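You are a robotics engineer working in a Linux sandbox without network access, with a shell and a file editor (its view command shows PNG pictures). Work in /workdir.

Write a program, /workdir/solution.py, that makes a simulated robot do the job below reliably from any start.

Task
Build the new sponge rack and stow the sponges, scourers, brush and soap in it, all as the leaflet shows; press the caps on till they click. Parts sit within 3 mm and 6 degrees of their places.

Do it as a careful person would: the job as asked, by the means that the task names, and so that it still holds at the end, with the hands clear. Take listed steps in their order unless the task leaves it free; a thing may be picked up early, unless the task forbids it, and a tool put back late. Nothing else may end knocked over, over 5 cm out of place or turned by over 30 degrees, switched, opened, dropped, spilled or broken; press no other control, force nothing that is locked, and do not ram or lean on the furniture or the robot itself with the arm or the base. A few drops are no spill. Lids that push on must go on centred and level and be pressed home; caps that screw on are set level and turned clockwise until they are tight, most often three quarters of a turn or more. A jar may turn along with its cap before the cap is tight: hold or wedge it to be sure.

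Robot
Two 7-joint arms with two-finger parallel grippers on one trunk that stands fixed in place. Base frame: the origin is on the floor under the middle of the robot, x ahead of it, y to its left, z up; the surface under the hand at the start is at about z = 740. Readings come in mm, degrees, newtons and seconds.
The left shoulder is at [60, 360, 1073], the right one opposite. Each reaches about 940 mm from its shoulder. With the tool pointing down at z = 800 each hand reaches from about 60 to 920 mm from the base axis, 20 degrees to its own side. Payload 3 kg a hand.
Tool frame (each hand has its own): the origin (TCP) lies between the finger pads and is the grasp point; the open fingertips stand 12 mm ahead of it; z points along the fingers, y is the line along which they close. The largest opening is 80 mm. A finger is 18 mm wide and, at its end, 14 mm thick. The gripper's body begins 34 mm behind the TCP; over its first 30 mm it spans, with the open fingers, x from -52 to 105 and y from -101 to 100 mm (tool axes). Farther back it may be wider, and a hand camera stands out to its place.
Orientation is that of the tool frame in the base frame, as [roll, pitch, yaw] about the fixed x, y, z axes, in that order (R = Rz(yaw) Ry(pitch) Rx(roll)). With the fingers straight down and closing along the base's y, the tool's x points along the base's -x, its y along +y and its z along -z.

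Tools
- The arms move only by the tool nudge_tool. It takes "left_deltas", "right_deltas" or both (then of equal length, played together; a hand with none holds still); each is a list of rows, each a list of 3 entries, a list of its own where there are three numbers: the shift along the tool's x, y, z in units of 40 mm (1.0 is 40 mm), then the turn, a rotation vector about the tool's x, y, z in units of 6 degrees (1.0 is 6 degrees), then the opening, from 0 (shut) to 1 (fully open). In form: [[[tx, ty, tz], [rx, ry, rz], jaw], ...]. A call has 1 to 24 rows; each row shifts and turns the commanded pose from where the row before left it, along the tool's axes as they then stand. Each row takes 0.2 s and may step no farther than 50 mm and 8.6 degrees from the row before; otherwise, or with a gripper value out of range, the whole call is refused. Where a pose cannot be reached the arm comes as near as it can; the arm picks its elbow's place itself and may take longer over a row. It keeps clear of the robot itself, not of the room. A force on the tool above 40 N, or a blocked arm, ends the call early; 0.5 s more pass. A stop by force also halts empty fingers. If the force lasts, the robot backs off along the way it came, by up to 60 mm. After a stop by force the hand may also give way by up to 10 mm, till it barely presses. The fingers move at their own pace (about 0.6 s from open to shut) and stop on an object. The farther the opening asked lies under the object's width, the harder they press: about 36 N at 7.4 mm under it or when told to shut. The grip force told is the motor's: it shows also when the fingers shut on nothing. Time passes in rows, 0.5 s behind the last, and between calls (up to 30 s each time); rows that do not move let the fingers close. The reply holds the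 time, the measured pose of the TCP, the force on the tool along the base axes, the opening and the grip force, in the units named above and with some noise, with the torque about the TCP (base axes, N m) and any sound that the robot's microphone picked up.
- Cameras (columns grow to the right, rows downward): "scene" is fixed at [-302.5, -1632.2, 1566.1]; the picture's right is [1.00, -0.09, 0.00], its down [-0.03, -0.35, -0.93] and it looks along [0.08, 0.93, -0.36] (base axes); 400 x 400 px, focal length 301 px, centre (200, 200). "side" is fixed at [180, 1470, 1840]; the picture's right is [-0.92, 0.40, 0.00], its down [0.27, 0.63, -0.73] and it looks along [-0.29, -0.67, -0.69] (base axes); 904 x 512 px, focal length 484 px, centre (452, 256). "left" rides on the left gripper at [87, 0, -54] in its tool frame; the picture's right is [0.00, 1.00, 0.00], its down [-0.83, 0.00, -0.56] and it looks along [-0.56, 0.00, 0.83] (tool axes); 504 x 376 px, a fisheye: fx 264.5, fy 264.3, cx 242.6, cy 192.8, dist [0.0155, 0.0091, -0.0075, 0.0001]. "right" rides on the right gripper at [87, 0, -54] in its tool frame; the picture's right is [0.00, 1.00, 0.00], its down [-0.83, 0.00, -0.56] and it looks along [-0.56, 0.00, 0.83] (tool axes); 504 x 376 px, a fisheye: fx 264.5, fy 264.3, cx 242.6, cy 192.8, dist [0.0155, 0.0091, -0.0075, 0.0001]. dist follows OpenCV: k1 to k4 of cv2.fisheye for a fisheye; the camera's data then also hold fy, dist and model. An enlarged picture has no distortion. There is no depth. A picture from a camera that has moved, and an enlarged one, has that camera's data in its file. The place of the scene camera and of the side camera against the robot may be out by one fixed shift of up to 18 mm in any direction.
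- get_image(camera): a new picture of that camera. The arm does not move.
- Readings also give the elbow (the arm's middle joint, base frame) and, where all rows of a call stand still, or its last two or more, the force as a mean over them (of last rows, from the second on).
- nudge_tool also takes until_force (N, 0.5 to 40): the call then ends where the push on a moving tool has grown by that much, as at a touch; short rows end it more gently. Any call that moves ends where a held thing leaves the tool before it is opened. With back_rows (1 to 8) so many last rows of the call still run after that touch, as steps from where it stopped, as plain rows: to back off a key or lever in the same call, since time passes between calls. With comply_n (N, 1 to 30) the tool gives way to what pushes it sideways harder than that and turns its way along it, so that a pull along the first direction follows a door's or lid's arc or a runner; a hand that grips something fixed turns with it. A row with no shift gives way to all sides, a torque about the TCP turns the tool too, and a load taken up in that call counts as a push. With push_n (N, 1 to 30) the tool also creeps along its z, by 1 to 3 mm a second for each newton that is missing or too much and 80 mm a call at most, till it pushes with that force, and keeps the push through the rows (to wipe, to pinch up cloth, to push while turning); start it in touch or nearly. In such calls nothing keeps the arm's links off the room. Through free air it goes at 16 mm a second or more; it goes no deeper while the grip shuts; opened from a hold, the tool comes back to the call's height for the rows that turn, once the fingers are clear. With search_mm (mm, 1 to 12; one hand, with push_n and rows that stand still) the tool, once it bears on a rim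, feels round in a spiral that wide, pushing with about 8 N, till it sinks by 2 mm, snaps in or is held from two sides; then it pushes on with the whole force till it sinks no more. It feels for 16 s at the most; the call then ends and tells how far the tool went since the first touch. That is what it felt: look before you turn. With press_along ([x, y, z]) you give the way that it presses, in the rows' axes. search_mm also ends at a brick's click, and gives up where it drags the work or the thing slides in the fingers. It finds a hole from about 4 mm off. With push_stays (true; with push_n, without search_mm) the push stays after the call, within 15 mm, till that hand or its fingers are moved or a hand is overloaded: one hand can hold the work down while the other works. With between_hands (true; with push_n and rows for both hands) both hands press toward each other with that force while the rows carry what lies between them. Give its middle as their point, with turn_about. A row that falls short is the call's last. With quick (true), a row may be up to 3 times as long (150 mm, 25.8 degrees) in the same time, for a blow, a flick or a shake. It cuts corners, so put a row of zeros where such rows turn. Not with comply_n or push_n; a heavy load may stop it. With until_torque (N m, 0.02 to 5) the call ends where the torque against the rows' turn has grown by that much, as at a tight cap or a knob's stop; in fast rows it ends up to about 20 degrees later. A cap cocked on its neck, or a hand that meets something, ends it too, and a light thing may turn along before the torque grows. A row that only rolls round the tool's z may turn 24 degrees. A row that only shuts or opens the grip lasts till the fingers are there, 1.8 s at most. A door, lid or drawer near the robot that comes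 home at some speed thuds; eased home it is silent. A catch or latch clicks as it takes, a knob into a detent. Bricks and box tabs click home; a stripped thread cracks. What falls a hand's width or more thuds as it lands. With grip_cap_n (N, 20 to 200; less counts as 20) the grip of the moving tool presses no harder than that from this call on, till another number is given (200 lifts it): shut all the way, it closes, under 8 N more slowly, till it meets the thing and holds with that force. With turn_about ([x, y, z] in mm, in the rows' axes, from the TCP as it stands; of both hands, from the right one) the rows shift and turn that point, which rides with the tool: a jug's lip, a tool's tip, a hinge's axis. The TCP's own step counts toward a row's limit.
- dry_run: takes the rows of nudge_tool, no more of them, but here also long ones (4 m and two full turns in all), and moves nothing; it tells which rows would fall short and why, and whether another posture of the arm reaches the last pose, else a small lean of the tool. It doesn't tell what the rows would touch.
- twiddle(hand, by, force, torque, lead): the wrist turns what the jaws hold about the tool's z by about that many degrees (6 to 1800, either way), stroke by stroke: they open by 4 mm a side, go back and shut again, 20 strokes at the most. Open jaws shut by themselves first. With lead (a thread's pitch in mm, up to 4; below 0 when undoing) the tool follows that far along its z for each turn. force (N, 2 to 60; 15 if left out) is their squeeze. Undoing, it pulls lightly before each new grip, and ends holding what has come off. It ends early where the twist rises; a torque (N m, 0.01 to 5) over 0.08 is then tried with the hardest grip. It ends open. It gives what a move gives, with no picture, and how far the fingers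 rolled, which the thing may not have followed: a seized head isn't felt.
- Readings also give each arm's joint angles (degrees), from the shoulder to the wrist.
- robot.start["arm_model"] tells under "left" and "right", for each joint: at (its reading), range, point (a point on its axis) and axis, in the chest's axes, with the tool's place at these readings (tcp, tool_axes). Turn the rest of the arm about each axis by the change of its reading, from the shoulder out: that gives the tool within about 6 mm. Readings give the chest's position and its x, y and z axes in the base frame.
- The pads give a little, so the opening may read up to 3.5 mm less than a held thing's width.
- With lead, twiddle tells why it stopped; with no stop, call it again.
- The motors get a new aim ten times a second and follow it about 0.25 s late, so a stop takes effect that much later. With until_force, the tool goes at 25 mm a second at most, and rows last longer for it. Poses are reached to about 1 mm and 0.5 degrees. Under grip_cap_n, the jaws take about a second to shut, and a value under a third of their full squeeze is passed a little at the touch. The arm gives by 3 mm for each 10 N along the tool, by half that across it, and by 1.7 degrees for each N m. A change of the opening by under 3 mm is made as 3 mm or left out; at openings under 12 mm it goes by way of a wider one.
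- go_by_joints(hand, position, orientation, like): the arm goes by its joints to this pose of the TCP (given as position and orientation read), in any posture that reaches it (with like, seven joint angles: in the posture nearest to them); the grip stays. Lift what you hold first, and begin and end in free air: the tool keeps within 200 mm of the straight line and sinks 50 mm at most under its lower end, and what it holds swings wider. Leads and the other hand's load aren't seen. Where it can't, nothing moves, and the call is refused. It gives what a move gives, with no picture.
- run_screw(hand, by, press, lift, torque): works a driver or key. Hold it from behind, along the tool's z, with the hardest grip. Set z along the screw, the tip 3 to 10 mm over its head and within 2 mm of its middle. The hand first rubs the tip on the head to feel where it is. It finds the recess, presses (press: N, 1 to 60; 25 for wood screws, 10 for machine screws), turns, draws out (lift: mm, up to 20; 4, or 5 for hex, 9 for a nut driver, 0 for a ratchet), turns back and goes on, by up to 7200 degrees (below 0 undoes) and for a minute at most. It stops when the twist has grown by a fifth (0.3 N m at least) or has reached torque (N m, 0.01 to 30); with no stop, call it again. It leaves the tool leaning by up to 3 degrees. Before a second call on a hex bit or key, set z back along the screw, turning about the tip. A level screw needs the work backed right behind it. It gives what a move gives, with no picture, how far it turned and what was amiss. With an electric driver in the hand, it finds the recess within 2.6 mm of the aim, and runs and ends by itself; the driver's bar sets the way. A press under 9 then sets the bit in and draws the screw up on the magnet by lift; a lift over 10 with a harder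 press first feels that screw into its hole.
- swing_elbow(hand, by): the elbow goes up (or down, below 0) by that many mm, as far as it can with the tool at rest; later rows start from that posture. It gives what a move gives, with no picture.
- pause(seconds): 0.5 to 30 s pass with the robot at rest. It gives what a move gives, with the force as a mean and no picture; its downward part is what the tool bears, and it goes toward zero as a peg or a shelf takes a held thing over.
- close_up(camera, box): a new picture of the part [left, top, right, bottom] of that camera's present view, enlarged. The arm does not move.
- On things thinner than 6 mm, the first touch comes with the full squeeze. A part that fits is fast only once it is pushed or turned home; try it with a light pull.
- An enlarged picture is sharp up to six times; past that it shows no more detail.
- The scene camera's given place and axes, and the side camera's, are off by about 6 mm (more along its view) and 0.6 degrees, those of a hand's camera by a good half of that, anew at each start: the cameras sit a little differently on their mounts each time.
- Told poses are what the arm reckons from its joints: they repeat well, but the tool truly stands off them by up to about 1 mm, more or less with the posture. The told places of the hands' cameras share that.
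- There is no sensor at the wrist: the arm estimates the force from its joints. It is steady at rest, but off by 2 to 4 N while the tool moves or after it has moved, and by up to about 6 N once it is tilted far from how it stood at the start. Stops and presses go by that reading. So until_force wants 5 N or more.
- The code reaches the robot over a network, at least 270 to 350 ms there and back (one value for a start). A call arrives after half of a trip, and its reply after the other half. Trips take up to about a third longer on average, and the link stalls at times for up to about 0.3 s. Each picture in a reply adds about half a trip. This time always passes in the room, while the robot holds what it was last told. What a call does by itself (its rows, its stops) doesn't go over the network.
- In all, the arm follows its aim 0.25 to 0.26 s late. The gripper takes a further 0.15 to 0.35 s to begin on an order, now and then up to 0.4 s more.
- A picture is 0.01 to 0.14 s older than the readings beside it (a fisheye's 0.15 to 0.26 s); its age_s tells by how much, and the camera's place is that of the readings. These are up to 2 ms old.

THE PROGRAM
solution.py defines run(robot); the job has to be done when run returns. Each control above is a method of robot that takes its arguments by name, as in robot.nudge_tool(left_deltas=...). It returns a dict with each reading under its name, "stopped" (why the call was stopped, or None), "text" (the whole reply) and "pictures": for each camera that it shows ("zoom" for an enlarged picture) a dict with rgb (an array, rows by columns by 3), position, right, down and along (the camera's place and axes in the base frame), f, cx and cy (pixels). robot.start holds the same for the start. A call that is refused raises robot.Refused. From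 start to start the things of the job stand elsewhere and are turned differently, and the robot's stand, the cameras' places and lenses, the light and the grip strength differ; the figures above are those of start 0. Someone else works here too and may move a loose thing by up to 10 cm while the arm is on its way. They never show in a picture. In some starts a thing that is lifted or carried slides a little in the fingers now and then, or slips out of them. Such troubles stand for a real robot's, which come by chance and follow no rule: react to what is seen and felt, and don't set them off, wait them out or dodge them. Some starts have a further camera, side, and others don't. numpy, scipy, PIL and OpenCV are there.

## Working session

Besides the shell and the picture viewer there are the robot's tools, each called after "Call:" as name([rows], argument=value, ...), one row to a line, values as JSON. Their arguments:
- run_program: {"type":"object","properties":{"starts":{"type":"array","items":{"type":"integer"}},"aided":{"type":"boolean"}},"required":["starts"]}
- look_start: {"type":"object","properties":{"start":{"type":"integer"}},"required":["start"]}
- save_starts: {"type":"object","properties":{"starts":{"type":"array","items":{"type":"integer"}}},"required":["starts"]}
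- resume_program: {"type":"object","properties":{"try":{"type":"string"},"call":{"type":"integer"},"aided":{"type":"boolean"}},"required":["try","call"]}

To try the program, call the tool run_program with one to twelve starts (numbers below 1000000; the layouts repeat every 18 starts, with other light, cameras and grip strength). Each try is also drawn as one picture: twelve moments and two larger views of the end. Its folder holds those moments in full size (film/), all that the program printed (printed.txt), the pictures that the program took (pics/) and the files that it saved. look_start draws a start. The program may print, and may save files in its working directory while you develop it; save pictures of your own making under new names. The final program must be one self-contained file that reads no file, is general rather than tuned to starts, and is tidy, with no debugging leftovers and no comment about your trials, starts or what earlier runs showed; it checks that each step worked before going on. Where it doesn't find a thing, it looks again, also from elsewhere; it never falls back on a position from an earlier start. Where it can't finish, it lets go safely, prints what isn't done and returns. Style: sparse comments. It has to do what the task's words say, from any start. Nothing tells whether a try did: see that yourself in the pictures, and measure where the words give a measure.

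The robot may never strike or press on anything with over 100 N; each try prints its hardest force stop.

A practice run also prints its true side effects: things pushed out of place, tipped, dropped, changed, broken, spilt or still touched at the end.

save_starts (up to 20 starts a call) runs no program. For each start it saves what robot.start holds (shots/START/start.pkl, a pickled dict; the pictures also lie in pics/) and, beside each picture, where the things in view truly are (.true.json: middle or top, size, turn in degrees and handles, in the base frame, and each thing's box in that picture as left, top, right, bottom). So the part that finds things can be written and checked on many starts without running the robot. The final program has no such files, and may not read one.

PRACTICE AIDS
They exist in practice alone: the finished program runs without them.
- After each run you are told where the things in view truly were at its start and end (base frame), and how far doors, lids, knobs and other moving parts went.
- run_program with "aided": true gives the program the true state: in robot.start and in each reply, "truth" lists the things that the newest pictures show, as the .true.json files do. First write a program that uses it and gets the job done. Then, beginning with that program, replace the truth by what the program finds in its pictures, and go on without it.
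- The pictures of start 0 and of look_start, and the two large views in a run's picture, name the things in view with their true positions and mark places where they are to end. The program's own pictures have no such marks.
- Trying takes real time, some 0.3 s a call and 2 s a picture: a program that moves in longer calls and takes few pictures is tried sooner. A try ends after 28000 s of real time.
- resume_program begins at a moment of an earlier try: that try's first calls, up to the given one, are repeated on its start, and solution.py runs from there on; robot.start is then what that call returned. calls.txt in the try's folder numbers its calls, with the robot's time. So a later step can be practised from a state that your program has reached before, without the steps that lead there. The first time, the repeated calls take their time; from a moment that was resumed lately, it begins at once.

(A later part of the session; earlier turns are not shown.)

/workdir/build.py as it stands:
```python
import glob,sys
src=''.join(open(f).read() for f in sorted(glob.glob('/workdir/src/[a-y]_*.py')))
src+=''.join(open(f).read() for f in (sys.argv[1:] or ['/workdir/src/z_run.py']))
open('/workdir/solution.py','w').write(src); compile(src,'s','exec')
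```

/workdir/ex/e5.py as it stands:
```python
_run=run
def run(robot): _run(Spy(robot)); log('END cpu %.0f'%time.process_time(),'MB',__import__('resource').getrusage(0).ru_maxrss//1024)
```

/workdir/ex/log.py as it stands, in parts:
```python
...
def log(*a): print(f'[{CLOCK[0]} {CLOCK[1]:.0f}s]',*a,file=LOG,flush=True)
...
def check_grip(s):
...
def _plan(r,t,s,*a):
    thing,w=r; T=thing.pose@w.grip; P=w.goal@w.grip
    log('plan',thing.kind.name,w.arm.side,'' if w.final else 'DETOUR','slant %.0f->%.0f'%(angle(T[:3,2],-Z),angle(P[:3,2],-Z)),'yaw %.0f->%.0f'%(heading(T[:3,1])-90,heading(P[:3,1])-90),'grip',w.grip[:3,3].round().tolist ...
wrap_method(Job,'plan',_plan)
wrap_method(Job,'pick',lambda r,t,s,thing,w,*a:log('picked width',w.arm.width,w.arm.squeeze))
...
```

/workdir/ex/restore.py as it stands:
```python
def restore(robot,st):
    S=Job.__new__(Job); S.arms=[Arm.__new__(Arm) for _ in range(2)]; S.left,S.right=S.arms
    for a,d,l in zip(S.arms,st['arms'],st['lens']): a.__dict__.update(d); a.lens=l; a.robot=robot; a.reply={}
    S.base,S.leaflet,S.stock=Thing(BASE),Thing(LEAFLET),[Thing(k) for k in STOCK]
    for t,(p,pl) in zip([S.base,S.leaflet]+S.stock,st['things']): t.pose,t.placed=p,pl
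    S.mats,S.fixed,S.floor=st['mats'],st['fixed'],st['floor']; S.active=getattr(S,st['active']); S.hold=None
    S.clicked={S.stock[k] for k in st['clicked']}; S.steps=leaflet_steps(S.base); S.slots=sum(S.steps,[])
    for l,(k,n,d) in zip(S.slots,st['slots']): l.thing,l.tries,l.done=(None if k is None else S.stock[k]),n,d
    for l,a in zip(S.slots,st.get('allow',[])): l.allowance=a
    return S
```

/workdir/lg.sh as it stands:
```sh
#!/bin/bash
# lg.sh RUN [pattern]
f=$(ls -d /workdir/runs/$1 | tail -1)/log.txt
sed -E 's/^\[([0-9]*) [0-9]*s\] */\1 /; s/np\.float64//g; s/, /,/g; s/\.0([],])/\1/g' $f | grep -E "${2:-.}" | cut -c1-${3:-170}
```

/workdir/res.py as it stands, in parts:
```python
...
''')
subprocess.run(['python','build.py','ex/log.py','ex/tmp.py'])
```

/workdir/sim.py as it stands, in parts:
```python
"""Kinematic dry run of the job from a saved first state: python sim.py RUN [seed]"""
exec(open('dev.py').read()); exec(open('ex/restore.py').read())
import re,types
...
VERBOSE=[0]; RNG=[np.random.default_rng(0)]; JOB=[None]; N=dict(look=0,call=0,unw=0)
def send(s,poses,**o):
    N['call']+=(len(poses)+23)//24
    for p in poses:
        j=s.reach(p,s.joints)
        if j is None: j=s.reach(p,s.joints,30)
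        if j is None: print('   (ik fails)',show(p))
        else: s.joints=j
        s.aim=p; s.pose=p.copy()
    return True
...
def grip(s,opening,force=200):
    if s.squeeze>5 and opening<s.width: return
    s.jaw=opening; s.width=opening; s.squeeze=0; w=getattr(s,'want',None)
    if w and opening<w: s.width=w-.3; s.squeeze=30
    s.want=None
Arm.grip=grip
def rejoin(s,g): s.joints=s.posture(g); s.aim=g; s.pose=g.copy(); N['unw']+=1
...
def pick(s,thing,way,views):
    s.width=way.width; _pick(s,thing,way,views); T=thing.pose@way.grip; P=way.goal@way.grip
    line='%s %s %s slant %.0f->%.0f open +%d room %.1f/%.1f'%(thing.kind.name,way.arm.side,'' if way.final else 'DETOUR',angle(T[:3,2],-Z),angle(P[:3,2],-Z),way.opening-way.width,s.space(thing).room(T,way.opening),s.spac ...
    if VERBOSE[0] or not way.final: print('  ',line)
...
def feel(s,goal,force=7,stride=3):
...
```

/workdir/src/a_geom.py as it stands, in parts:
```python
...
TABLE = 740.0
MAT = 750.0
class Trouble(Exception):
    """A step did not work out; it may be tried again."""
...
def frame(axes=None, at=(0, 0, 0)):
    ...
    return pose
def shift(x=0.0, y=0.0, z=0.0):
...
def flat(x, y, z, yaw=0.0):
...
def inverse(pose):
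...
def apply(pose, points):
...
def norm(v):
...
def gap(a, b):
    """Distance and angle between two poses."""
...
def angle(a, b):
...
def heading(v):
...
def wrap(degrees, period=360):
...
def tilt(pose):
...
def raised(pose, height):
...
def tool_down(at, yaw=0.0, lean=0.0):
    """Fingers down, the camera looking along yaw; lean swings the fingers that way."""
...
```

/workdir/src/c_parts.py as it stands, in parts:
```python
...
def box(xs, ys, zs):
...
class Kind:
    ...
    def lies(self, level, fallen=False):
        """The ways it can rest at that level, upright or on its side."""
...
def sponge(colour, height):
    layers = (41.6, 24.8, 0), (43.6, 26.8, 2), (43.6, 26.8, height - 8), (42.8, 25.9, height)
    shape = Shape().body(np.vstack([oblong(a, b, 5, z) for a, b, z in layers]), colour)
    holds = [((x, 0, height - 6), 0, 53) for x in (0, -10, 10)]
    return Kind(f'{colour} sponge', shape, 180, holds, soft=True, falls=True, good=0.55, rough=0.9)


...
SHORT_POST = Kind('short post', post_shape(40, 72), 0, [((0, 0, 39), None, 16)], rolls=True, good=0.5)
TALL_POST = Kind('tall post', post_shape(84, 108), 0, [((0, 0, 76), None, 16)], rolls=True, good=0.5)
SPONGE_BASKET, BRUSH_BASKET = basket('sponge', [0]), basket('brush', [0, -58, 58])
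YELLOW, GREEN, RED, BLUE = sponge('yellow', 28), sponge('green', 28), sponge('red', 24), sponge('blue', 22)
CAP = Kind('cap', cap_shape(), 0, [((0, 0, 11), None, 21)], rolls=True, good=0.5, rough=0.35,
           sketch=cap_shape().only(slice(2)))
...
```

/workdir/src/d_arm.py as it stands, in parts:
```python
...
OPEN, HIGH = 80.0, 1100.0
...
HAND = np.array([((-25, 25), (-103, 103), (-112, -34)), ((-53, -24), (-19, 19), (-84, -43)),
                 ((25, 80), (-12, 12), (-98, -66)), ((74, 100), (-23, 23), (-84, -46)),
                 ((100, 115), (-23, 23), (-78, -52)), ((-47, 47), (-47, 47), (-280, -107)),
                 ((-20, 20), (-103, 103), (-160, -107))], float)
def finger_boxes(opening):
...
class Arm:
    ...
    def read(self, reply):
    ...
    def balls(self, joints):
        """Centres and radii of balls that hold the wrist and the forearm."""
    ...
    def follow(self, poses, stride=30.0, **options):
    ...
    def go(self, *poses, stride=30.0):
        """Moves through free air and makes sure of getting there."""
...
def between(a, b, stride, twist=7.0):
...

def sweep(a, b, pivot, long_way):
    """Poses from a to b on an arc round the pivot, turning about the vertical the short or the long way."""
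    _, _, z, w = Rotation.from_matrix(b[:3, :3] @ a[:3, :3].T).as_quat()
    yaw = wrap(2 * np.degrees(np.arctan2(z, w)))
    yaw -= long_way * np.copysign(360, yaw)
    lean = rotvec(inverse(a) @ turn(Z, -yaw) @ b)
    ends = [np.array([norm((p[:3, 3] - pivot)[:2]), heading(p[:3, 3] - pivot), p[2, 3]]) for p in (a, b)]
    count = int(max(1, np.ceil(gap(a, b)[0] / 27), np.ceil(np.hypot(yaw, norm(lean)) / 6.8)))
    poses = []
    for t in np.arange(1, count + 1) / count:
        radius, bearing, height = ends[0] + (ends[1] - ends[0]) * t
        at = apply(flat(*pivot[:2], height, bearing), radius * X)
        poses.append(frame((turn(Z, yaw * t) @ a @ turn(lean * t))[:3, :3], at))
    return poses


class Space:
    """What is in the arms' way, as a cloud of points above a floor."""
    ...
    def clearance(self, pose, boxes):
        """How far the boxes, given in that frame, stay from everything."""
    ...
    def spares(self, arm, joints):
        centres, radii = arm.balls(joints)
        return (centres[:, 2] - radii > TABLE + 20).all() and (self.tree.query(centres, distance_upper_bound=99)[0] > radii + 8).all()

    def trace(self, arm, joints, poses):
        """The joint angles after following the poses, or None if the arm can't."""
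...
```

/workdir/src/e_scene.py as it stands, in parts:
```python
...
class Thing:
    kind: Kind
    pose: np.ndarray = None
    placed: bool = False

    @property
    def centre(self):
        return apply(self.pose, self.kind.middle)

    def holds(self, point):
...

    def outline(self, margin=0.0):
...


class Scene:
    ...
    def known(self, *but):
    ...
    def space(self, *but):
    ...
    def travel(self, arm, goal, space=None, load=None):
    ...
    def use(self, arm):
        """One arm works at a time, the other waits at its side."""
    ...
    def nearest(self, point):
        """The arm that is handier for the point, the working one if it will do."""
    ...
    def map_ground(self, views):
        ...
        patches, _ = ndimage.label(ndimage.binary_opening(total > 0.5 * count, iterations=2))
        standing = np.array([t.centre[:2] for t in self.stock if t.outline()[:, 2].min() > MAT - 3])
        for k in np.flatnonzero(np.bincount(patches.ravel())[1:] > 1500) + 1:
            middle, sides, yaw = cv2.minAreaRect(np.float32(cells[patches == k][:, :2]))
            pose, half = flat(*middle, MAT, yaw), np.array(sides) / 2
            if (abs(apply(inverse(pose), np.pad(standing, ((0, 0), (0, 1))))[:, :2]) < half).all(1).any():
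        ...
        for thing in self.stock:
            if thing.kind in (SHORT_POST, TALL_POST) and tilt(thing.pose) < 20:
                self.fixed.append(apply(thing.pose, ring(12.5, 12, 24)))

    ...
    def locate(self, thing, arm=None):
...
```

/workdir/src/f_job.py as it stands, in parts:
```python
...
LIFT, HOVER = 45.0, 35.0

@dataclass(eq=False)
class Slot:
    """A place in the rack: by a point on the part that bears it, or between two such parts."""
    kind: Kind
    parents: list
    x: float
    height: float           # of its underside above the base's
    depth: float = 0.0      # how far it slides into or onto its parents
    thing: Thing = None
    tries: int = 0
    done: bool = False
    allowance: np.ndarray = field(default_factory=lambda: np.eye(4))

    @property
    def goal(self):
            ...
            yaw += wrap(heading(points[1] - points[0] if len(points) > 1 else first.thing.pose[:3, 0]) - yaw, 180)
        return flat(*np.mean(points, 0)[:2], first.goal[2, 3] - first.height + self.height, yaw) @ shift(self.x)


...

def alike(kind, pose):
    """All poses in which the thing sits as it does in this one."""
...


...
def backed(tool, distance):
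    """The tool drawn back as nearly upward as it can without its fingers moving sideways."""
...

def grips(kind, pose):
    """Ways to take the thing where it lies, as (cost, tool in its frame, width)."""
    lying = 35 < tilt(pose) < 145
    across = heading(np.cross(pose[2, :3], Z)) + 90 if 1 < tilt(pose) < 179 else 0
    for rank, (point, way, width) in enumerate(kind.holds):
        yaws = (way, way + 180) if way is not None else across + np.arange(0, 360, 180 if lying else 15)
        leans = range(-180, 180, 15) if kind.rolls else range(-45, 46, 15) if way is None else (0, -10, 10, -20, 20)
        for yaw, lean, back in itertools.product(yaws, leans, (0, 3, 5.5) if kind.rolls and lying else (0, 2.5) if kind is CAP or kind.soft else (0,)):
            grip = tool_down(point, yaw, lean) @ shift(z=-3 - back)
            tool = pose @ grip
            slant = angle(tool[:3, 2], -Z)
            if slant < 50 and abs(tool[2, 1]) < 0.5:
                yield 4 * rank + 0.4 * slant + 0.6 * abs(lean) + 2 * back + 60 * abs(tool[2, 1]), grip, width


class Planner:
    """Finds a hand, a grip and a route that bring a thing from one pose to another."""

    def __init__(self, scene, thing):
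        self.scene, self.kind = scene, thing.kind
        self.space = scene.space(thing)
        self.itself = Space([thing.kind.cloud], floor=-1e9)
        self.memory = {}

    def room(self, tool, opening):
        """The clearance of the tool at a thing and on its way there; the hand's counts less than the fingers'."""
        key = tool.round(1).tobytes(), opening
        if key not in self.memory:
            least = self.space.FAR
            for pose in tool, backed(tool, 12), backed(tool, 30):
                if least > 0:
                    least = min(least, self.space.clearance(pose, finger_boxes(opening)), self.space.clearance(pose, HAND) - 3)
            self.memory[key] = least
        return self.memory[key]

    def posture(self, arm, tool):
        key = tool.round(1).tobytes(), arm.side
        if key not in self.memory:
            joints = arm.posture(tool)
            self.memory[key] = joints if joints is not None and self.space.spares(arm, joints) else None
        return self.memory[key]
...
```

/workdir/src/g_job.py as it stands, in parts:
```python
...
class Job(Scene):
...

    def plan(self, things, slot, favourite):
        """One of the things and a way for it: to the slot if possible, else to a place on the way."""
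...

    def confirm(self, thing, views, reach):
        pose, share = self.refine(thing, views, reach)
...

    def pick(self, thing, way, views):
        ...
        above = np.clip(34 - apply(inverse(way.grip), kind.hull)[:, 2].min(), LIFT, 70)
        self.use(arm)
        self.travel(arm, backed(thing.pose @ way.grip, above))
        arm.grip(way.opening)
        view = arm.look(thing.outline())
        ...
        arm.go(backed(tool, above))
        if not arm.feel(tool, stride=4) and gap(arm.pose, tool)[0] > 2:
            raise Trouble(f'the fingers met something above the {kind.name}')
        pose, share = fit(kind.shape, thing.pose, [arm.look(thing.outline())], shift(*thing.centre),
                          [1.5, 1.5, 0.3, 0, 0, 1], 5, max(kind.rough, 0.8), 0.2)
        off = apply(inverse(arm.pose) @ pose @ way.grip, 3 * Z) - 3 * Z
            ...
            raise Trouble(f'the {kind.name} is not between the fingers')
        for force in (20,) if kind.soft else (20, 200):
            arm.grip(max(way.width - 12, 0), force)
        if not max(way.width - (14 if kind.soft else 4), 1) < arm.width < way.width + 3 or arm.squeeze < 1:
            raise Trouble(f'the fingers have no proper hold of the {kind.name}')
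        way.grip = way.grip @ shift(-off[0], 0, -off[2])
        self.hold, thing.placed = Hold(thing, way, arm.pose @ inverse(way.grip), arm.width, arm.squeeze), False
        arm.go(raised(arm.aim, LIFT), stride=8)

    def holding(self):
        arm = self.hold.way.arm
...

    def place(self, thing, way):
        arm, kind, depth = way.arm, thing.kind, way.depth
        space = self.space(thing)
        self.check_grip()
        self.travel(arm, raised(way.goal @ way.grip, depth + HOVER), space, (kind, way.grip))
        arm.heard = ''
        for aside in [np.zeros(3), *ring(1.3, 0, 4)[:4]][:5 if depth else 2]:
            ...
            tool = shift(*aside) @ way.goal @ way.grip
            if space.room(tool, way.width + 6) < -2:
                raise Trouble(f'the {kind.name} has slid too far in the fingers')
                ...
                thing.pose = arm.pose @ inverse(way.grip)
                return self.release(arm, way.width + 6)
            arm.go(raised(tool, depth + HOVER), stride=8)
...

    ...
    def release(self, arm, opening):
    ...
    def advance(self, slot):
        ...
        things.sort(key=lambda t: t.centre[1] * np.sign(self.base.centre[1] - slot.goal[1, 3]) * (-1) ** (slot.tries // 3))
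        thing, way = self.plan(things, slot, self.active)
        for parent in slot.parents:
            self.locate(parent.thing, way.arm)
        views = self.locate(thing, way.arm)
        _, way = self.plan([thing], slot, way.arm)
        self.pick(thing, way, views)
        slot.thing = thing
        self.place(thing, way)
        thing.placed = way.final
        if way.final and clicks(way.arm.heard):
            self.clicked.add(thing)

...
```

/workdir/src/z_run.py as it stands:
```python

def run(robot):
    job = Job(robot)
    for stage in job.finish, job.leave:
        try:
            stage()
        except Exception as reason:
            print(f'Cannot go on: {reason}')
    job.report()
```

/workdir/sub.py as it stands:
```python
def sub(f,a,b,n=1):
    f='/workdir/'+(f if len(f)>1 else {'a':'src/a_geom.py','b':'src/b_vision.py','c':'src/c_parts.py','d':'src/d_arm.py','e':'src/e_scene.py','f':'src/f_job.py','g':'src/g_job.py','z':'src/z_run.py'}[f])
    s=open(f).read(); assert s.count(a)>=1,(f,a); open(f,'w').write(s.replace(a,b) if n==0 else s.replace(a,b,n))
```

Call:
run_program(starts=[6], aided=true)

```text
start 6: the program ran to its end; ended at 79 s after 150 calls; force stops 0; side effects: none; picture: runs/020_start6/film.png
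truly, at the start (base frame, mm): rack base middle [523.0, 110.0, 753.0], turned -89.0 degrees; drip pan middle [327.0, 67.0, 758.0], turned -92.0 degrees; sponge basket middle [445.0, 355.0, 765.0], turned 3.0 degrees; brush basket middle [503.0, 543.0, 765.0], turned -28.0 degrees; short post middle [402.0, 154.0, 786.0], turned -87.0 degrees; tall post middle [399.0, 214.0, 804.0], turned -87.0 degrees; short post middle [406.0, 64.0, 786.0], turned -87.0 degrees; tall post middle [408.0, 4.0, 804.0], turned -87.0 degrees; yellow dish sponge middle [400.0, -150.0, 764.0], turned -87.0 degrees; green dish sponge middle [484.0, -323.0, 764.0], turned -115.0 degrees; red dish sponge middle [400.0, -270.0, 762.0], turned -88.0 degrees; blue dish sponge middle [490.0, -150.0, 761.0], turned -93.0 degrees; soap dispenser middle [668.0, -168.0, 791.0], turned 49.0 degrees; pot brush middle [270.0, -306.0, 772.0], turned 170.0 degrees; wire scourer middle [584.0, -156.0, 767.0], turned -54.0 degrees; wire scourer middle [663.0, -259.0, 757.0], turned -38.0 degrees
truly, at the end (base frame, mm): rack base middle [523.0, 110.0, 753.0], turned -89.0 degrees; drip pan middle [327.0, 67.0, 758.0], turned -92.0 degrees; sponge basket middle [445.0, 355.0, 765.0], turned 3.0 degrees; brush basket middle [503.0, 543.0, 765.0], turned -28.0 degrees; short post middle [402.0, 154.0, 786.0], turned -87.0 degrees; tall post middle [399.0, 214.0, 804.0], turned -87.0 degrees; short post middle [406.0, 64.0, 786.0], turned -87.0 degrees; tall post middle [408.0, 4.0, 804.0], turned -87.0 degrees; yellow dish sponge middle [400.0, -150.0, 764.0], turned -87.0 degrees; green dish sponge middle [484.0, -323.0, 764.0], turned -115.0 degrees; red dish sponge middle [400.0, -270.0, 762.0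], turned -88.0 degrees; blue dish sponge middle [490.0, -150.0, 761.0], turned -93.0 degrees; soap dispenser middle [668.0, -168.0, 791.0], turned 49.0 degrees; pot brush middle [270.0, -306.0, 772.0], turned 170.0 degrees; wire scourer middle [584.0, -156.0, 767.0], turned -54.0 degrees; wire scourer middle [663.0, -259.0, 757.0], turned -38.0 degrees
```

```bash
cd /workdir; f=runs/020_start6/dry.txt; cut -d']' -f2- $f | sed -E 's/[0-9.]+/N/g' | cut -c1-260 | sort | uniq -c | sort -rn | head; grep -v -i 'all .* reach\|every' $f | grep ^left | cut -c1-200 | head -50
```

```text
    131  every row is in reach
      6  degrees about the base axes)
      2 right N N N N N None every row is in reach
      2 left N N N N N None every row is in reach
      1  right hand would fall short: row N (row N: the arm would meet the other arm; short by N mm and N degrees; no clear posture reaches the last pose from here; it does with the tool turned by [N, N, N] degrees about the base axes)
      1  right hand would fall short: row N (row N: the arm would meet the other arm; short by N mm and N degrees; another posture of the arm reaches the last pose)
      1  left hand would fall short: row N (row N: the arm would meet the other arm; short by N mm and N degrees; no clear posture reaches the last pose from here; it does with the tool turned by [-N, N, -N] degrees about the base axes)
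```

```bash
cd /workdir; f=runs/020_start6/dry.txt; grep -v 'every' $f | cut -c1-260; grep 'None every' $f; grep '^left 270 -250' $f;  sed -n '/^81[3-9] /p' runs/019_start6/joints.txt | cut -c1-150;
```

```text
left 270 -330 0 15 22 [64.0, 53.0, 14.0, 84.0, -37.0, 45.0, 99.0] left hand would fall short: row 18 (row 18: the arm would meet the other arm; short by 31.0 mm and 2.0 degrees; no clear posture reaches the last pose from here; it does with the tool turned by 
left 500 -330 -60 0 21 None left hand would fall short: row 17, 21 (row 17: the arm is stretched; short by 16.0 mm and 1.0 degrees; no clear posture reaches the last pose from here; it does with the tool turned by [-26.0, -15.0, 0.0] degrees about the base axe
left 500 -330 0 0 21 None left hand would fall short: row 17, 21 (row 17: the arm is stretched; short by 16.0 mm and 1.0 degrees; no clear posture reaches the last pose from here; it does with the tool turned by [-30.0, 0.0, 0.0] degrees about the base axes)
left 500 -330 -120 0 21 None left hand would fall short: row 17, 21 (row 17: the arm is stretched; short by 16.0 mm and 3.0 degrees; no clear posture reaches the last pose from here; it does with the tool turned by [-15.0, -26.0, 0.0] degrees about the base ax
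right 270 -330 0 0 22 [60.0, 54.0, 16.0, 81.0, -18.0, 47.0, 83.0] right hand would fall short: row 18 (row 18: the arm would meet the other arm; short by 10.0 mm and 1.0 degrees; another posture of the arm reaches the last pose)
right 270 -330 0 15 22 [66.0, 53.0, 12.0, 84.0, -35.0, 45.0, 98.0] right hand would fall short: row 18 (row 18: the arm would meet the other arm; short by 31.0 mm and 2.0 degrees; no clear posture reaches the last pose from here; it does with the tool turned b
right 500 -330 -60 0 21 None right hand would fall short: row 17, 21 (row 17: the arm is stretched; short by 17.0 mm and 1.0 degrees; no clear posture reaches the last pose from here; it does with the tool turned by [26.0, -15.0, 0.0] degrees about the base ax
right 500 -330 0 0 21 None right hand would fall short: row 17 (row 17: the arm is stretched; short by 16.0 mm and 1.0 degrees; no clear posture reaches the last pose from here; it does with the tool turned by [30.0, 0.0, 0.0] degrees about the base axes)
right 500 -330 -120 0 21 None right hand would fall short: row 17, 21 (row 17: the arm is stretched; short by 17.0 mm and 3.0 degrees; no clear posture reaches the last pose from here; it does with the tool turned by [15.0, -26.0, 0.0] degrees about the base a
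left 270 0 0 15 13 None every row is in reach
left 330 0 0 15 11 None every row is in reach
right 270 0 0 15 13 None every row is in reach
right 330 0 0 15 11 None every row is in reach
left 270 -250 -60 0 20 [50.0, 44.0, 22.0, 103.0, -26.0, 38.0, 27.0] every row is in reach
left 270 -250 -60 15 20 [55.0, 41.0, 13.0, 112.0, -38.0, 16.0, 40.0] every row is in reach
left 270 -250 0 0 20 [53.0, 43.0, 19.0, 103.0, -22.0, 37.0, 85.0] every row is in reach
left 270 -250 0 15 20 [58.0, 42.0, 15.0, 105.0, -43.0, 37.0, 105.0] every row is in reach
left 270 -250 -120 0 20 [47.0, 45.0, 25.0, 103.0, -29.0, 38.0, -31.0] every row is in reach
left 270 -250 -120 15 20 [42.0, 44.0, 27.0, 111.0, -15.0, 21.0, -45.0] every row is in reach
814 nudge_tool right [440.0, -349.2, 1099.6] [180.0, -0.1, 149.8] [-51.7, -45.3, 44.5, 143.0, 31.1, 75.3, 4.4] [0.5, -1.8, -0.8] 80.0 0.1
815 go_by_joints right [440.1, -348.1, 1099.7] [179.9, -0.1, 150.0] [-2.6, -31.1, 3.8, 144.8, 2.4, 66.3, 29.8] [0.9, -0.5, 1.5] 80.0 0.1
816 nudge_tool right [339.7, -600.2, 1101.1] [180.0, 0.0, 139.9] [-20.4, -35.1, -17.8, 146.2, -10.9, 68.0, 9.1] [-0.2, -0.1, 0.5] 80.0 0.1
817 nudge_tool left [348.5, 607.2, 1100.4] [179.6, -0.3, -140.0] [9.5, -43.0, -42.1, 143.0, -28.7, 74.2, 24.7] [0.5, -1.3, -0.3] 80.0 0.0
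818 go_by_joints left [348.6, 607.5, 1100.0] [179.9, 0.2, -140.2] [-44.7, -31.3, 3.7, 145.0, 2.0, 66.0, -2.6] [-1.4, -0.4, 0.9] 80.0 0.1
819 nudge_tool left [578.0, 194.1, 1002.6] [179.9, 7.4, -160.5] [-18.4, 1.9, 37.2, 129.1, -8.3, 44.0, 44.0] [-1.2, -1.0, -1.7] 80.0 0.1
```

```bash
cd /workdir; sed -n '/^3\(49\|5[0-4]\) /p' runs/019_start4/joints.txt | cut -d']' -f1,4- | cut -c1-150; ./lg.sh 019_start4 | grep -E '^35[0-3] '; sed -n '/^4\(1[89]\|2[0-4]\) /p' runs/019_start12/joints.txt | cut -d']' -f1,4-; sed -n '419,423p' runs/019_start12/calls.txt; for r in runs/019*; do grep -h 'picked width' $r/log.txt | cut -d']' -f2 | awk '{printf "%s/%s ",$3,$4}'; echo; done
```

```text
349 nudge_tool left [449.3, -149.9, 775.6] [-0.1, -2.2, -0.1] 65.9 0.1
351 nudge_tool left [449.5, -150.0, 776.1] [0.0, -2.2, 0.3] 33.4 8.1
352 nudge_tool left [449.3, -150.0, 776.3] [-0.5, -1.8, 0.4] 33.0 7.0
353 nudge_tool left [449.3, -150.0, 776.1] [-0.5, -2.0, -0.4] 41.4 2.8
354 nudge_tool left [449.7, -149.5, 820.7] [0.4, -1.0, -2.0] 41.4 2.6
350 fit yellow sponge 0.97 [0.3,0.8,-0.2] [-0,-0,0.2] f56
351 left in row 2 (left hand): the held thing left the tool; the commanded pose i  [449.5,-150,776.1] [0,-2.2,0.3] 33.4
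352 TROUBLE in pick the fingers have no proper hold of the yellow sponge
418 nudge_tool left [400.0, -69.6, 772.6] [0.4, -0.6, 1.6] 72.7 0.1
420 nudge_tool left [400.0, -69.5, 772.8] [0.1, -0.8, 3.4] 40.9 4.4
421 nudge_tool left [400.0, -69.5, 772.7] [0.6, -0.9, 2.0] 40.7 3.8
422 nudge_tool left [400.2, -69.0, 817.7] [-1.1, 0.0, -1.7] 40.7 3.5
423 nudge_tool left [400.0, -69.7, 773.0] [-0.7, -0.9, 1.5] 40.7 3.6
424 nudge_tool left [400.1, -69.7, 773.0] [-0.5, -0.9, 1.7] 72.9 0.1
419 974.2 s close_up
420 976.9 s nudge_tool
421 977.5 s nudge_tool
422 979.1 s nudge_tool
423 983.0 s nudge_tool
2.3/29.6 15.1/18.2 15.1/18.8 2.6/29.7 41.6/2.7 
2.1/35.9 2.1/36.2 14.9/36.0 14.7/36.1 2.5/36.0 40.7/3.1 41.4/3.7 40.5/3.3 41.6/3.5 15.8/36.1 15.8/36.1 2.5/36.3 21.0/34.6 
2.3/27.4 15.1/17.3 15.1/17.2 2.6/27.0 39.7/3.5 42.0/2.7 40.4/2.8 41.9/3.2 15.3/16.9 15.4/16.7 2.6/27.2 21.1/26.5 20.9/26.3 35.4/15.0 34.8/13.1 21.1/27.0 21.2/26.0 
2.1/39.9 14.7/40.1 14.7/40.0 2.3/40.1 41.2/3.1 40.1/3.2 41.4/3.2 
2.0/36.8 15.0/36.9 14.6/37.1 2.4/37.2 40.5/2.2 40.5/2.4 40.5/2.4 
2.2/36.3 2.2/36.6 14.6/35.8 14.6/36.2 2.5/35.9 41.3/2.1 41.2/3.7 41.4/2.8 41.3/2.5 40.6/3.3 15.0/35.9 16.0/36.1 2.5/35.7 21.2/34.7 21.2/34.3 34.3/12.0 34.3/12.6 21.1/35.3 
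```

```bash
cd /workdir; python - <<'E'
from sub import sub
# arm: keep away from the other shoulder
sub('d',"""        centres, radii = arm.balls(joints)
        return (centres[:, 2] - radii > TABLE + 20).all() and (self.tree.query(centres, distance_upper_bound=99)[0] > radii + 8).all()
""","""        \"\"\"Whether the arm keeps off the table, the things and the other arm's shoulder.\"\"\"
        centres, radii = arm.balls(joints)
        room = np.minimum(centres[:, 2] - TABLE - 12, self.tree.query(centres, distance_upper_bound=99)[0]) - radii
        return room.min() > 8 and norm((centres[1] - arm.shoulder * [1, -1, 1])[:2]) > 270
""")
# mats
sub('e',"""        standing = np.array([t.centre[:2] for t in self.stock if t.outline()[:, 2].min() > MAT - 3])
        for k in np.flatnonzero(np.bincount(patches.ravel())[1:] > 1500) + 1:
""","""        standing = np.array([t.centre[:2] for t in self.stock if t.outline()[:, 2].min() > MAT - 3])
        floor = np.union1d(patches[[2, -3]], patches[:, [2, -3]])
        for k in np.setdiff1d(np.flatnonzero(np.bincount(patches.ravel())[1:] > 1500) + 1, floor):
""")
sub('e',"""    placed: bool = False

    @property""","""    placed: bool = False
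    attempts: list = field(default_factory=list)    # the ways in which a hand has reached for it

    @property""")
sub('c',"for x in (0, -10, 10)]","for x in (0, -10, 10, -20, 20)]")
sub('f',"""        return flat(*np.mean(points, 0)[:2], first.goal[2, 3] - first.height + self.height, yaw) @ shift(self.x)
""","""        level = (first.goal + first.thing.pose)[2, 3] / 2 - first.height
        return flat(*np.mean(points, 0)[:2], level + self.height, yaw) @ shift(self.x)
""")
s=open('src/f_job.py').read()
a=s.index('@dataclass\nclass Way'); b=s.index('def alike')
s=s[:a]+'''@dataclass
class Way:
    """Which hand takes a thing, how, and where it is put down."""
    arm: Arm
    grip: np.ndarray
    width: float
    opening: float              # of the fingers as they come
    parting: float = OPEN       # and as they go
    goal: np.ndarray = None
    depth: float = 0.0
    final: bool = False


'''+s[b:]
a=s.index('def grips')
s=s[:a]+'''def grips(kind, pose):
    """Ways to take the thing where it lies, as (cost, tool in its frame, width)."""
    lying = 35 < tilt(pose) < 145
    across = heading(np.cross(pose[2, :3], Z)) + 90 if 1 < tilt(pose) < 179 else 0
    backs = (0, 3, 5.5) if kind.rolls and lying else (0, 2.5, 4) if kind.soft else (0, 2.5) if kind is CAP else (0,)
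    for rank, (point, way, width) in enumerate(kind.holds):
        yaws = (way, way + 180) if way is not None else across + np.arange(0, 360, 180 if lying else 15)
        leans = range(-180, 180, 15) if kind.rolls else range(-45, 46, 15) if way is None else (0, -10, 10, -20, 20)
        for yaw, lean, back in itertools.product(yaws, leans, backs):
            grip = tool_down(point, yaw, lean) @ shift(z=-3 - back)
            tool = pose @ grip
            slant = angle(tool[:3, 2], -Z)
            if slant < 50 and abs(tool[2, 1]) < 0.5:
                yield 4 * rank + 0.4 * slant + 0.6 * abs(lean) + 2 * back + 60 * abs(tool[2, 1]), grip, width


def remembered(method):
    """Keeps a method's answers for a pose and whatever else it is given."""
    def recall(self, pose, *rest):
        key = method, pose.round(1).tobytes(), *rest
        if key not in self.memory:
            self.memory[key] = method(self, pose, *rest)
        return self.memory[key]
    return recall


class Planner:
    """Finds a hand, a grip and a route for a thing, as if some others were not there; daring adds to all clearances."""

    def __init__(self, scene, thing, favourite, without=(), daring=0.0):
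        self.scene, self.thing, self.kind = scene, thing, thing.kind
        self.favourite, self.daring = favourite, daring
        self.space = scene.space(thing, *without)
        self.itself = Space([thing.kind.cloud], floor=-np.inf)
        self.memory = {}

    @remembered
    def room(self, tool, opening):
        """The clearance of the tool at a thing and on its way there; the hand's counts less than the fingers'."""
        least = self.space.FAR
        for pose in tool, backed(tool, 12), backed(tool, 30):
            if least > -self.daring:
                least = min(least, self.space.clearance(pose, finger_boxes(opening)), self.space.clearance(pose, HAND) - 3)
        return least + self.daring

    @remembered
    def posture(self, tool, arm):
        joints = arm.posture(tool)
        return joints if joints is not None and self.space.spares(arm, joints) else None

    def passes(self, pose, grip, opening):
        """Whether fingers that far open come and go without catching on the thing itself."""
        return all(self.itself.clearance(inverse(pose) @ backed(pose @ grip, distance), finger_boxes(opening)) > 0.5
                   for distance in (0, 12, 24))

    @remembered
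    def picks(self, pose):
        found = []
        for cost, grip, width in grips(self.kind, pose):
            if self.itself.clearance(grip, HAND) < 1:
                continue
            rooms = [(min(self.room(pose @ grip, width + spare), spare / 2), min(width + spare, OPEN)) for spare in (4, 8, 13, 20, 28)]
            for room, opening in sorted(rooms, key=lambda option: -min(option[0], 10)):
                if room > 0.5 and self.passes(pose, grip, opening - (opening - width) / 4):
                    found.append((cost + 5 * max(0, 6 - room), grip, width, opening))
                    break
        return found

    def way(self, goals, depth=0.0, pose=None):
        """The best way to one of the goals, from where the thing is or from that pose."""
        pose = self.thing.pose if pose is None else pose
        options = []
        for (cost, grip, width, opening), arm in itertools.product(self.picks(pose), self.scene.arms):
            tool = pose @ grip
            span = norm((tool[:3, 3] - arm.shoulder)[:2])
            twist = abs(wrap(heading(tool[:3, 1]) - 90 - heading(tool[:3, 3] - arm.shoulder)))
            cost += twist / 10 + max(0, span - 650) / 10 + 30 * (arm is not self.favourite)
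            cost += sum(8 + 14 * (gap(tool, old)[1] < 20) for other, old in self.thing.attempts if other is arm)
            options.append((cost, Way(arm, grip, width, opening, depth=depth)))
        least, best = np.inf, None
        for cost, way in sorted(options, key=lambda option: option[0]):
            if cost < least and self.posture(pose @ way.grip, way.arm) is not None:
                for extra, goal, parting in sorted(self.endings(way, pose, goals), key=lambda ending: ending[0]):
                    if cost + extra < least and self.carries(way, pose @ way.grip, goal @ way.grip):
                        least, best, way.goal, way.parting = cost + extra, way, goal, parting
        return best

    def endings(self, way, pose, goals):
        """The goals at which the fingers can let go, as (cost, goal, opening)."""
        parting = next((way.width + spare for spare in (6, 14, 30) if self.passes(goals[0], way.grip, way.width + 0.8 * spare)), None)
        for goal in goals if parting else ():
            room = self.room(goal @ way.grip, parting)
            if room > 0.3:
                yield gap(pose, goal)[1] / 10 + 6 * max(0, 4 - room), goal, parting

    def carries(self, way, start, end):
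        arm, lifted, above = way.arm, raised(start, LIFT), raised(end, way.depth + HOVER)
        if self.posture(end, arm) is None:
            return False
        joints = self.space.trace(arm, self.posture(start, arm), between(start, lifted, 30))
        route = joints is not None and self.space.route(arm, lifted, joints, above, way.width, (self.kind, way.grip))
        return bool(route) and self.space.trace(arm, route[1], between(above, end, 30)) is not None

    def spots(self, near, shun=None):
        """Roomy places on the mats, handy ones first."""
        reach = norm(self.kind.hull[:, :2]).max() + 4
        spots = np.vstack([np.zeros((0, 3))] + [apply(pose, box(*(np.arange(reach + 15 - h, h - reach - 15, 10) for h in half), (0,)).reshape(-1, 3))
                                                for pose, half in self.scene.mats])
        points = self.space.points
        room = cKDTree(points[(points[:, 2] > MAT + 2), :2]).query(spots[:, :2])[0] - reach
        chosen = []
        for k in np.argsort(norm(spots - near) / 5 - np.minimum(room, 90)):
            if room[k] > 8 and all(norm(spots[k] - other) > 60 for other in chosen) and (shun is None or norm(spots[k] - shun) > 160):
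                chosen.append(spots[k])
        return chosen[:6]

    def rests(self, spots):
        """Ways to put the thing down at the spots, upright if possible."""
        kind = self.kind
        poses = [flat(*spot, yaw) for spot in spots for yaw in (range(0, 180, 45) if kind.period else (0,))]
        poses += [flat(*spot, yaw) @ kind.lies(0, True)[0] for spot in spots for yaw in range(0, 360, 45) if kind.rolls]
        return filter(None, (self.way(alike(kind, pose)) for pose in poses))

    def detour(self, goals, depth):
        """A way to a place on a mat from where the thing can be taken better."""
        pose = self.thing.pose
        for way in self.rests(self.spots((pose + goals[0])[:3, 3] / 2)):
            if tilt(pose) > 135 or self.way(goals, depth, way.goal):
                return way
'''
open('src/f_job.py','w').write(s)

s=open('src/g_job.py').read()
a=s.index('    def plan('); b=s.index('    def confirm')
s=s[:a]+'''    def options(self, things, slot, arm):
        """How to get on with the slot, best first, as (thing to move, its way or None, whether that ends in the slot)."""
        goals = alike(slot.kind, slot.allowance @ slot.goal)
        planners = {thing: Planner(self, thing, arm) for thing in things}
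        for thing in things:
            yield thing, planners[thing].way(goals, slot.depth), True
        for thing in things:
            yield thing, planners[thing].detour(goals, slot.depth), False
        for thing in things:
            near = [t for t in self.known(thing, self.base, self.leaflet) if not t.placed and t.kind not in POSTS
                    and min(norm(t.centre - at) for at in (thing.centre, goals[0][:3, 3])) < 150 + t.kind.size]
            near.sort(key=lambda t: norm(t.centre - thing.centre) - 2 * t.centre[2])
            for hindrances in [[t] for t in near] + [near]:
                planner = Planner(self, thing, arm, hindrances)
                if planner.way(goals, slot.depth) or (planner.picks(thing.pose) and not planners[thing].picks(thing.pose)):
                    for other in hindrances:
                        mover = Planner(self, other, arm)
                        yield other, next(mover.rests(mover.spots(other.centre, thing.centre)), None), False
        for thing in things:
            planner = Planner(self, thing, arm, daring=2.0)
            yield thing, planner.way(goals, slot.depth), True
            yield thing, planner.detour(goals, slot.depth), False

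    def plan(self, things, slot, arm):
        for thing, way, final in self.options(things, slot, arm):
            if way:
                way.final = final
                return thing, way
        return None, None

    def prepare(self, things, slot):
        """Chooses what to move and how, by fresh measurements. Gives the thing, its way and close views of it."""
        arm, views = self.active, {}
        while True:
            thing, way = self.plan(things, slot, arm)
            if thing in views:
                return thing, way, views[thing]
            thing = thing or next((t for t in things if t not in views), None)
            if not thing:
                raise Trouble(f'no hand can bring the {slot.kind.name} to its place')
            arm = way.arm if way else self.nearest(thing.centre)
            for parent in () if views else slot.parents:
                self.locate(parent.thing, arm)
            views[thing] = self.locate(thing, arm)

'''+s[b:]
open('src/g_job.py','w').write(s)
sub('g',"""        self.use(arm)
        self.travel(arm, backed(thing.pose @ way.grip, above))
""","""        thing.attempts.append((arm, thing.pose @ way.grip))
        self.use(arm)
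        self.travel(arm, backed(thing.pose @ way.grip, above))
""")
sub('g',"""        if not arm.feel(tool, stride=4) and gap(arm.pose, tool)[0] > 2:
            raise Trouble(f'the fingers met something above the {kind.name}')
""","""        arm.feel(tool, stride=4)
        if gap(arm.pose, tool)[0] > (2 if arm.reply['stopped'] else 3.5):
            raise Trouble(f'the fingers do not get down to the {kind.name}')
""")
sub('g',"""        for force in (20,) if kind.soft else (20, 200):
            arm.grip(max(way.width - 12, 0), force)
        if not max(way.width - (14 if kind.soft else 4), 1) < arm.width < way.width + 3 or arm.squeeze < 1:
            raise Trouble(f'the fingers have no proper hold of the {kind.name}')
""","""        arm.grip(way.width - 12, 20)
        if not max(way.width - (22 if kind.soft else 4), 1) < arm.width < way.width + 3 or arm.squeeze < 1:
            arm.grip(way.opening)
            raise Trouble(f'the fingers have no proper hold of the {kind.name}')
""")
sub('g',"""        arm.go(raised(arm.aim, LIFT), stride=8)

    def holding""","""        lifted = raised(arm.aim, LIFT)
        arm.follow([raised(arm.aim, 4)], 2)
        arm.grip(way.width - 12, 20 if kind.soft else 200)
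        arm.go(lifted, stride=8)

    def holding""")
sub('g',"space.room(tool, way.width + 6) < -2","space.room(tool, way.parting) < -3")
sub('g',"return self.release(arm, way.width + 6)","return self.release(arm, way.parting)")
sub('g',"""        thing, way = self.plan(things, slot, self.active)
        for parent in slot.parents:
            self.locate(parent.thing, way.arm)
        views = self.locate(thing, way.arm)
        _, way = self.plan([thing], slot, way.arm)
        self.pick(thing, way, views)
        slot.thing = thing
        self.place(thing, way)
        thing.placed = way.final
""","""        thing, way, views = self.prepare(things, slot)
        self.pick(thing, way, views)
        if thing in things:
            slot.thing = thing
        self.place(thing, way)
        thing.placed, thing.attempts = way.final, []
""")
sub('c',"SPONGE_BASKET, BRUSH_BASKET = ","POSTS = SHORT_POST, TALL_POST\nSPONGE_BASKET, BRUSH_BASKET = ")
sub('e',"thing.kind in (SHORT_POST, TALL_POST) and","thing.kind in POSTS and")
sub('ex/log.py',"    thing,w=r; T=","    thing,w=r\n    if not w: return log('NO plan %.0fs'%t)\n    T=")
sub('ex/log.py',"'open',w.opening,","'open',w.opening,w.parting,")
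sub('ex/restore.py',"S.mats,S.fixed,S.floor=st['mats'],st['fixed'],st['floor'];","S.mats,S.fixed,S.floor=st['mats'],st['fixed'],st['floor']; bad=[k for k,m in enumerate(S.mats) if m[1].max()>200]; S.mats=[m for k,m in enumerate(S.mats) if k not in bad]; S.fixed=[m for k,m in enumerate(S.fixed) if k not in bad];")
sub('sim.py',"s.space(thing).room(P,way.width+6))","s.space(thing).room(P,way.parting))+' part +%d grip %s'%(way.parting-way.width,way.grip[:3,3].round().tolist())")
sub('sim.py',"def send(s,poses,**o):","def send(s,poses,**o):\n    s.reply={'stopped':None}")
E
(python sim.py '019_start[456]' -v > v/s1.txt 2>&1 & python sim.py '019_start1*' -v > v/s2.txt 2>&1; wait); grep -hv 'post\|basket\|scourer' v/s1.txt v/s2.txt | cut -c1-130
```

```text
   drip pan left  slant 0->0 open +13 room 3.3/3.9 part +6 grip [-44.0, 41.0, 17.0]
   yellow sponge left  slant 0->0 open +20 room 9.0/1.8 part +6 grip [0.0, -0.0, 28.0]
   red sponge left  slant 0->0 open +20 room 8.4/0.7 part +6 grip [10.0, 0.0, 21.0]
   soap left DETOUR slant 0->0 open +28 room 25.0/25.0 part +30 grip [0.0, -0.0, 88.0]
   green sponge left  slant 10->10 open +20 room 9.2/10.4 part +6 grip [11.0, -0.0, 25.0]
   blue sponge right  slant 8->20 open +27 room 10.7/3.4 part +6 grip [1.0, 0.0, 19.0]
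   cap left  slant 0->90 open +13 room 4.7/4.0 part +6 grip [6.0, -6.0, 11.0]
   cap right  slant 8->15 open +4 room -2.4/2.5 part +6 grip [1.0, -1.0, 16.0]
   brush right  slant 0->0 open +20 room 25.0/11.4 part +6 grip [-0.0, -0.0, 51.0]
   soap right  slant 0->0 open +28 room 25.0/25.0 part +30 grip [-0.0, -0.0, 88.0]
019_start4 ok {'look': 158, 'call': 368, 'unw': 7} 104s
   drip pan left  slant 0->0 open +13 room 3.0/5.0 part +6 grip [-0.0, 41.0, 17.0]
   yellow sponge left  slant 0->0 open +8 room 5.7/1.8 part +6 grip [-0.0, 0.0, 25.0]
   red sponge left  slant 3->10 open +20 room 10.3/1.8 part +6 grip [1.0, -0.0, 23.0]
the fingers have no proper hold of the soap; trying again
   blue sponge right  slant 0->0 open +13 room 6.1/4.4 part +6 grip [-0.0, 0.0, 19.0]
   soap right DETOUR slant 0->0 open +20 room 25.0/25.0 part +6 grip [0.0, 0.0, 88.0]
   green sponge right  slant 0->0 open +20 room 10.9/12.3 part +6 grip [-0.0, 0.0, 25.0]
   cap left  slant 0->0 open +28 room 2.9/5.6 part +6 grip [-0.0, 0.0, 16.0]
   cap left  slant 0->0 open +8 room 2.6/6.3 part +6 grip [0.0, 0.0, 17.0]
   brush right  slant 0->0 open +20 room 25.0/10.7 part +6 grip [-0.0, -0.0, 52.0]
   soap right  slant 0->0 open +20 room 25.0/25.0 part +6 grip [-0.0, -0.0, 88.0]
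019_start5 ok {'look': 164, 'call': 379, 'unw': 6} 108s
   drip pan left  slant 10->10 open +28 room 2.1/3.5 part +6 grip [-1.0, 41.0, 17.0]
   yellow sponge left  slant 0->0 open +20 room 8.0/1.8 part +6 grip [0.0, -0.0, 25.0]
   red sponge left  slant 0->0 open +20 room 11.7/1.8 part +6 grip [-0.0, 0.0, 24.0]
   green sponge left  slant 10->10 open +20 room 8.4/10.0 part +6 grip [1.0, -0.0, 25.0]
   blue sponge left  slant 0->0 open +13 room 5.5/5.0 part +6 grip [0.0, -0.0, 19.0]
   cap left  slant 0->0 open +8 room 3.3/3.6 part +6 grip [-0.0, 0.0, 16.0]
   cap left  slant 0->0 open +8 room 2.7/4.3 part +6 grip [-0.0, 0.0, 16.0]
   brush right  slant 31->45 open +20 room 25.0/7.9 part +6 grip [2.0, 1.0, 51.0]
   soap right  slant 0->0 open +28 room 25.0/25.0 part +30 grip [0.0, -0.0, 88.0]
019_start6 ok {'look': 152, 'call': 348, 'unw': 8} 89s
   drip pan left  slant 0->0 open +8 room 3.5/5.0 part +6 grip [-22.0, 41.0, 17.0]
   yellow sponge right  slant 20->20 open +13 room 7.0/1.6 part +6 grip [-1.0, 0.0, 25.0]
   red sponge right  slant 0->0 open +20 room 6.1/1.8 part +6 grip [0.0, 0.0, 24.0]
   green sponge right  slant 20->20 open +27 room 7.9/8.8 part +6 grip [-1.0, 0.0, 25.0]
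   blue sponge right  slant 0->0 open +13 room 5.7/5.0 part +6 grip [-0.0, 0.0, 19.0]
   cap left  slant 0->0 open +8 room 2.8/4.1 part +6 grip [-0.0, 0.0, 16.0]
   cap left  slant 0->0 open +13 room 2.9/5.3 part +6 grip [-0.0, 0.0, 16.0]
   brush left  slant 14->0 open +20 room 25.0/15.9 part +6 grip [0.0, 0.0, 52.0]
   soap left  slant 30->30 open +20 room 10.6/19.4 part +14 grip [-0.0, 1.0, 88.0]
019_start11 ok {'look': 158, 'call': 354, 'unw': 7} 102s
   drip pan left  slant 10->10 open +4 room 2.7/3.5 part +6 grip [-1.0, -41.0, 17.0]
   yellow sponge left  slant 0->0 open +13 room 8.6/1.8 part +6 grip [-0.0, 0.0, 25.0]
   red sponge left  slant 0->0 open +20 room 6.7/1.8 part +6 grip [0.0, -0.0, 24.0]
   green sponge left  slant 0->0 open +20 room 10.0/12.5 part +6 grip [0.0, -0.0, 25.0]
   blue sponge left  slant 0->0 open +13 room 5.5/5.0 part +6 grip [-10.0, -0.0, 19.0]
   cap left  slant 0->90 open +13 room 4.7/3.9 part +6 grip [2.0, 8.0, 11.0]
   cap left  slant 14->15 open +4 room -2.2/3.3 part +6 grip [1.0, -1.0, 16.0]
   brush left  slant 5->15 open +20 room 25.0/9.5 part +6 grip [1.0, -0.0, 51.0]
   soap left  slant 0->0 open +28 room 13.1/25.0 part +30 grip [-0.0, 0.0, 88.0]
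019_start12 ok {'look': 152, 'call': 349, 'unw': 7} 90s
   drip pan left  slant 0->0 open +28 room 5.8/1.3 part +6 grip [-0.0, 41.0, 20.0]
   yellow sponge left  slant 0->0 open +20 room 9.8/1.8 part +6 grip [-10.0, 0.0, 25.0]
   red sponge left  slant 0->0 open +20 room 11.3/1.8 part +6 grip [0.0, -0.0, 24.0]
   green sponge right  slant 7->0 open +20 room 10.8/12.5 part +6 grip [-0.0, 0.0, 25.0]
   blue sponge right  slant 0->0 open +13 room 5.4/5.0 part +6 grip [-0.0, 0.0, 19.0]
   cap left  slant 0->90 open +8 room 4.1/4.0 part +6 grip [0.0, 6.0, 11.0]
   cap left  slant 0->0 open +8 room 2.6/4.3 part +6 grip [-0.0, 0.0, 16.0]
   brush right  slant 29->45 open +20 room 25.0/8.1 part +6 grip [2.0, 1.0, 51.0]
   soap right DETOUR slant 30->60 open +20 room 8.8/15.2 part +14 grip [1.0, 2.0, 86.0]
   soap right  slant 0->0 open +20 room 25.0/25.0 part +6 grip [-0.0, 0.0, 88.0]
019_start16 ok {'look': 158, 'call': 374, 'unw': 10} 98s
```

```bash
cd /workdir; python - <<'E'
from sub import sub
sub('g',"""    def place(self, thing, way):
        arm, kind, depth = way.arm, thing.kind, way.depth
        space = self.space(thing)
        self.check_grip()
        self.travel(arm, raised(way.goal @ way.grip, depth + HOVER), space, (kind, way.grip))
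""","""    def carry(self, arm, goal, space, load):
        \"\"\"Takes a load to the goal, low over the table for as much of the way as is clear.\"\"\"
        level = frame(arm.aim[:3, :3], [*goal[:2, 3], arm.aim[2, 3]])
        low = list(itertools.takewhile(lambda pose: space.room(pose, arm.width, load) > 20, sweep(arm.aim, level, arm.shoulder)))
        joints = space.trace(arm, arm.joints, low) if low and goal[2, 3] > level[2, 3] + 40 else None
        route = joints is not None and space.route(arm, low[-1], joints, goal, arm.width, load)
        if route:
            arm.go(*low, *route[0])
        else:
            self.travel(arm, goal, space, load)

    def place(self, thing, way):
        arm, kind, depth = way.arm, thing.kind, way.depth
        space = self.space(thing)
        self.check_grip()
        self.carry(arm, raised(way.goal @ way.grip, depth + HOVER), space, (kind, way.grip))
""")
sub('d',"def sweep(a, b, pivot, long_way):","def sweep(a, b, pivot, long_way=False):")
sub('sim.py',"s.want=None","s.want=None\n    for a in JOB[0].arms: a.want=None")
E
python sim.py 017_start2 | tail -3; python build.py ex/log.py src/z_run.py ex/e5.py; free -m | head -2; pgrep -fa 'mem' | head -2; (nohup sh -c 'while true; do echo $(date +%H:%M) $(free -m | sed -n 2p); sleep 60; done' > mem.log 2>&1 &)
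```

```text
017_start2 ok {'look': 152, 'call': 353, 'unw': 10} 79s
               total        used        free      shared  buff/cache   available
Mem:            3984         328        3585          13         301        3656
```

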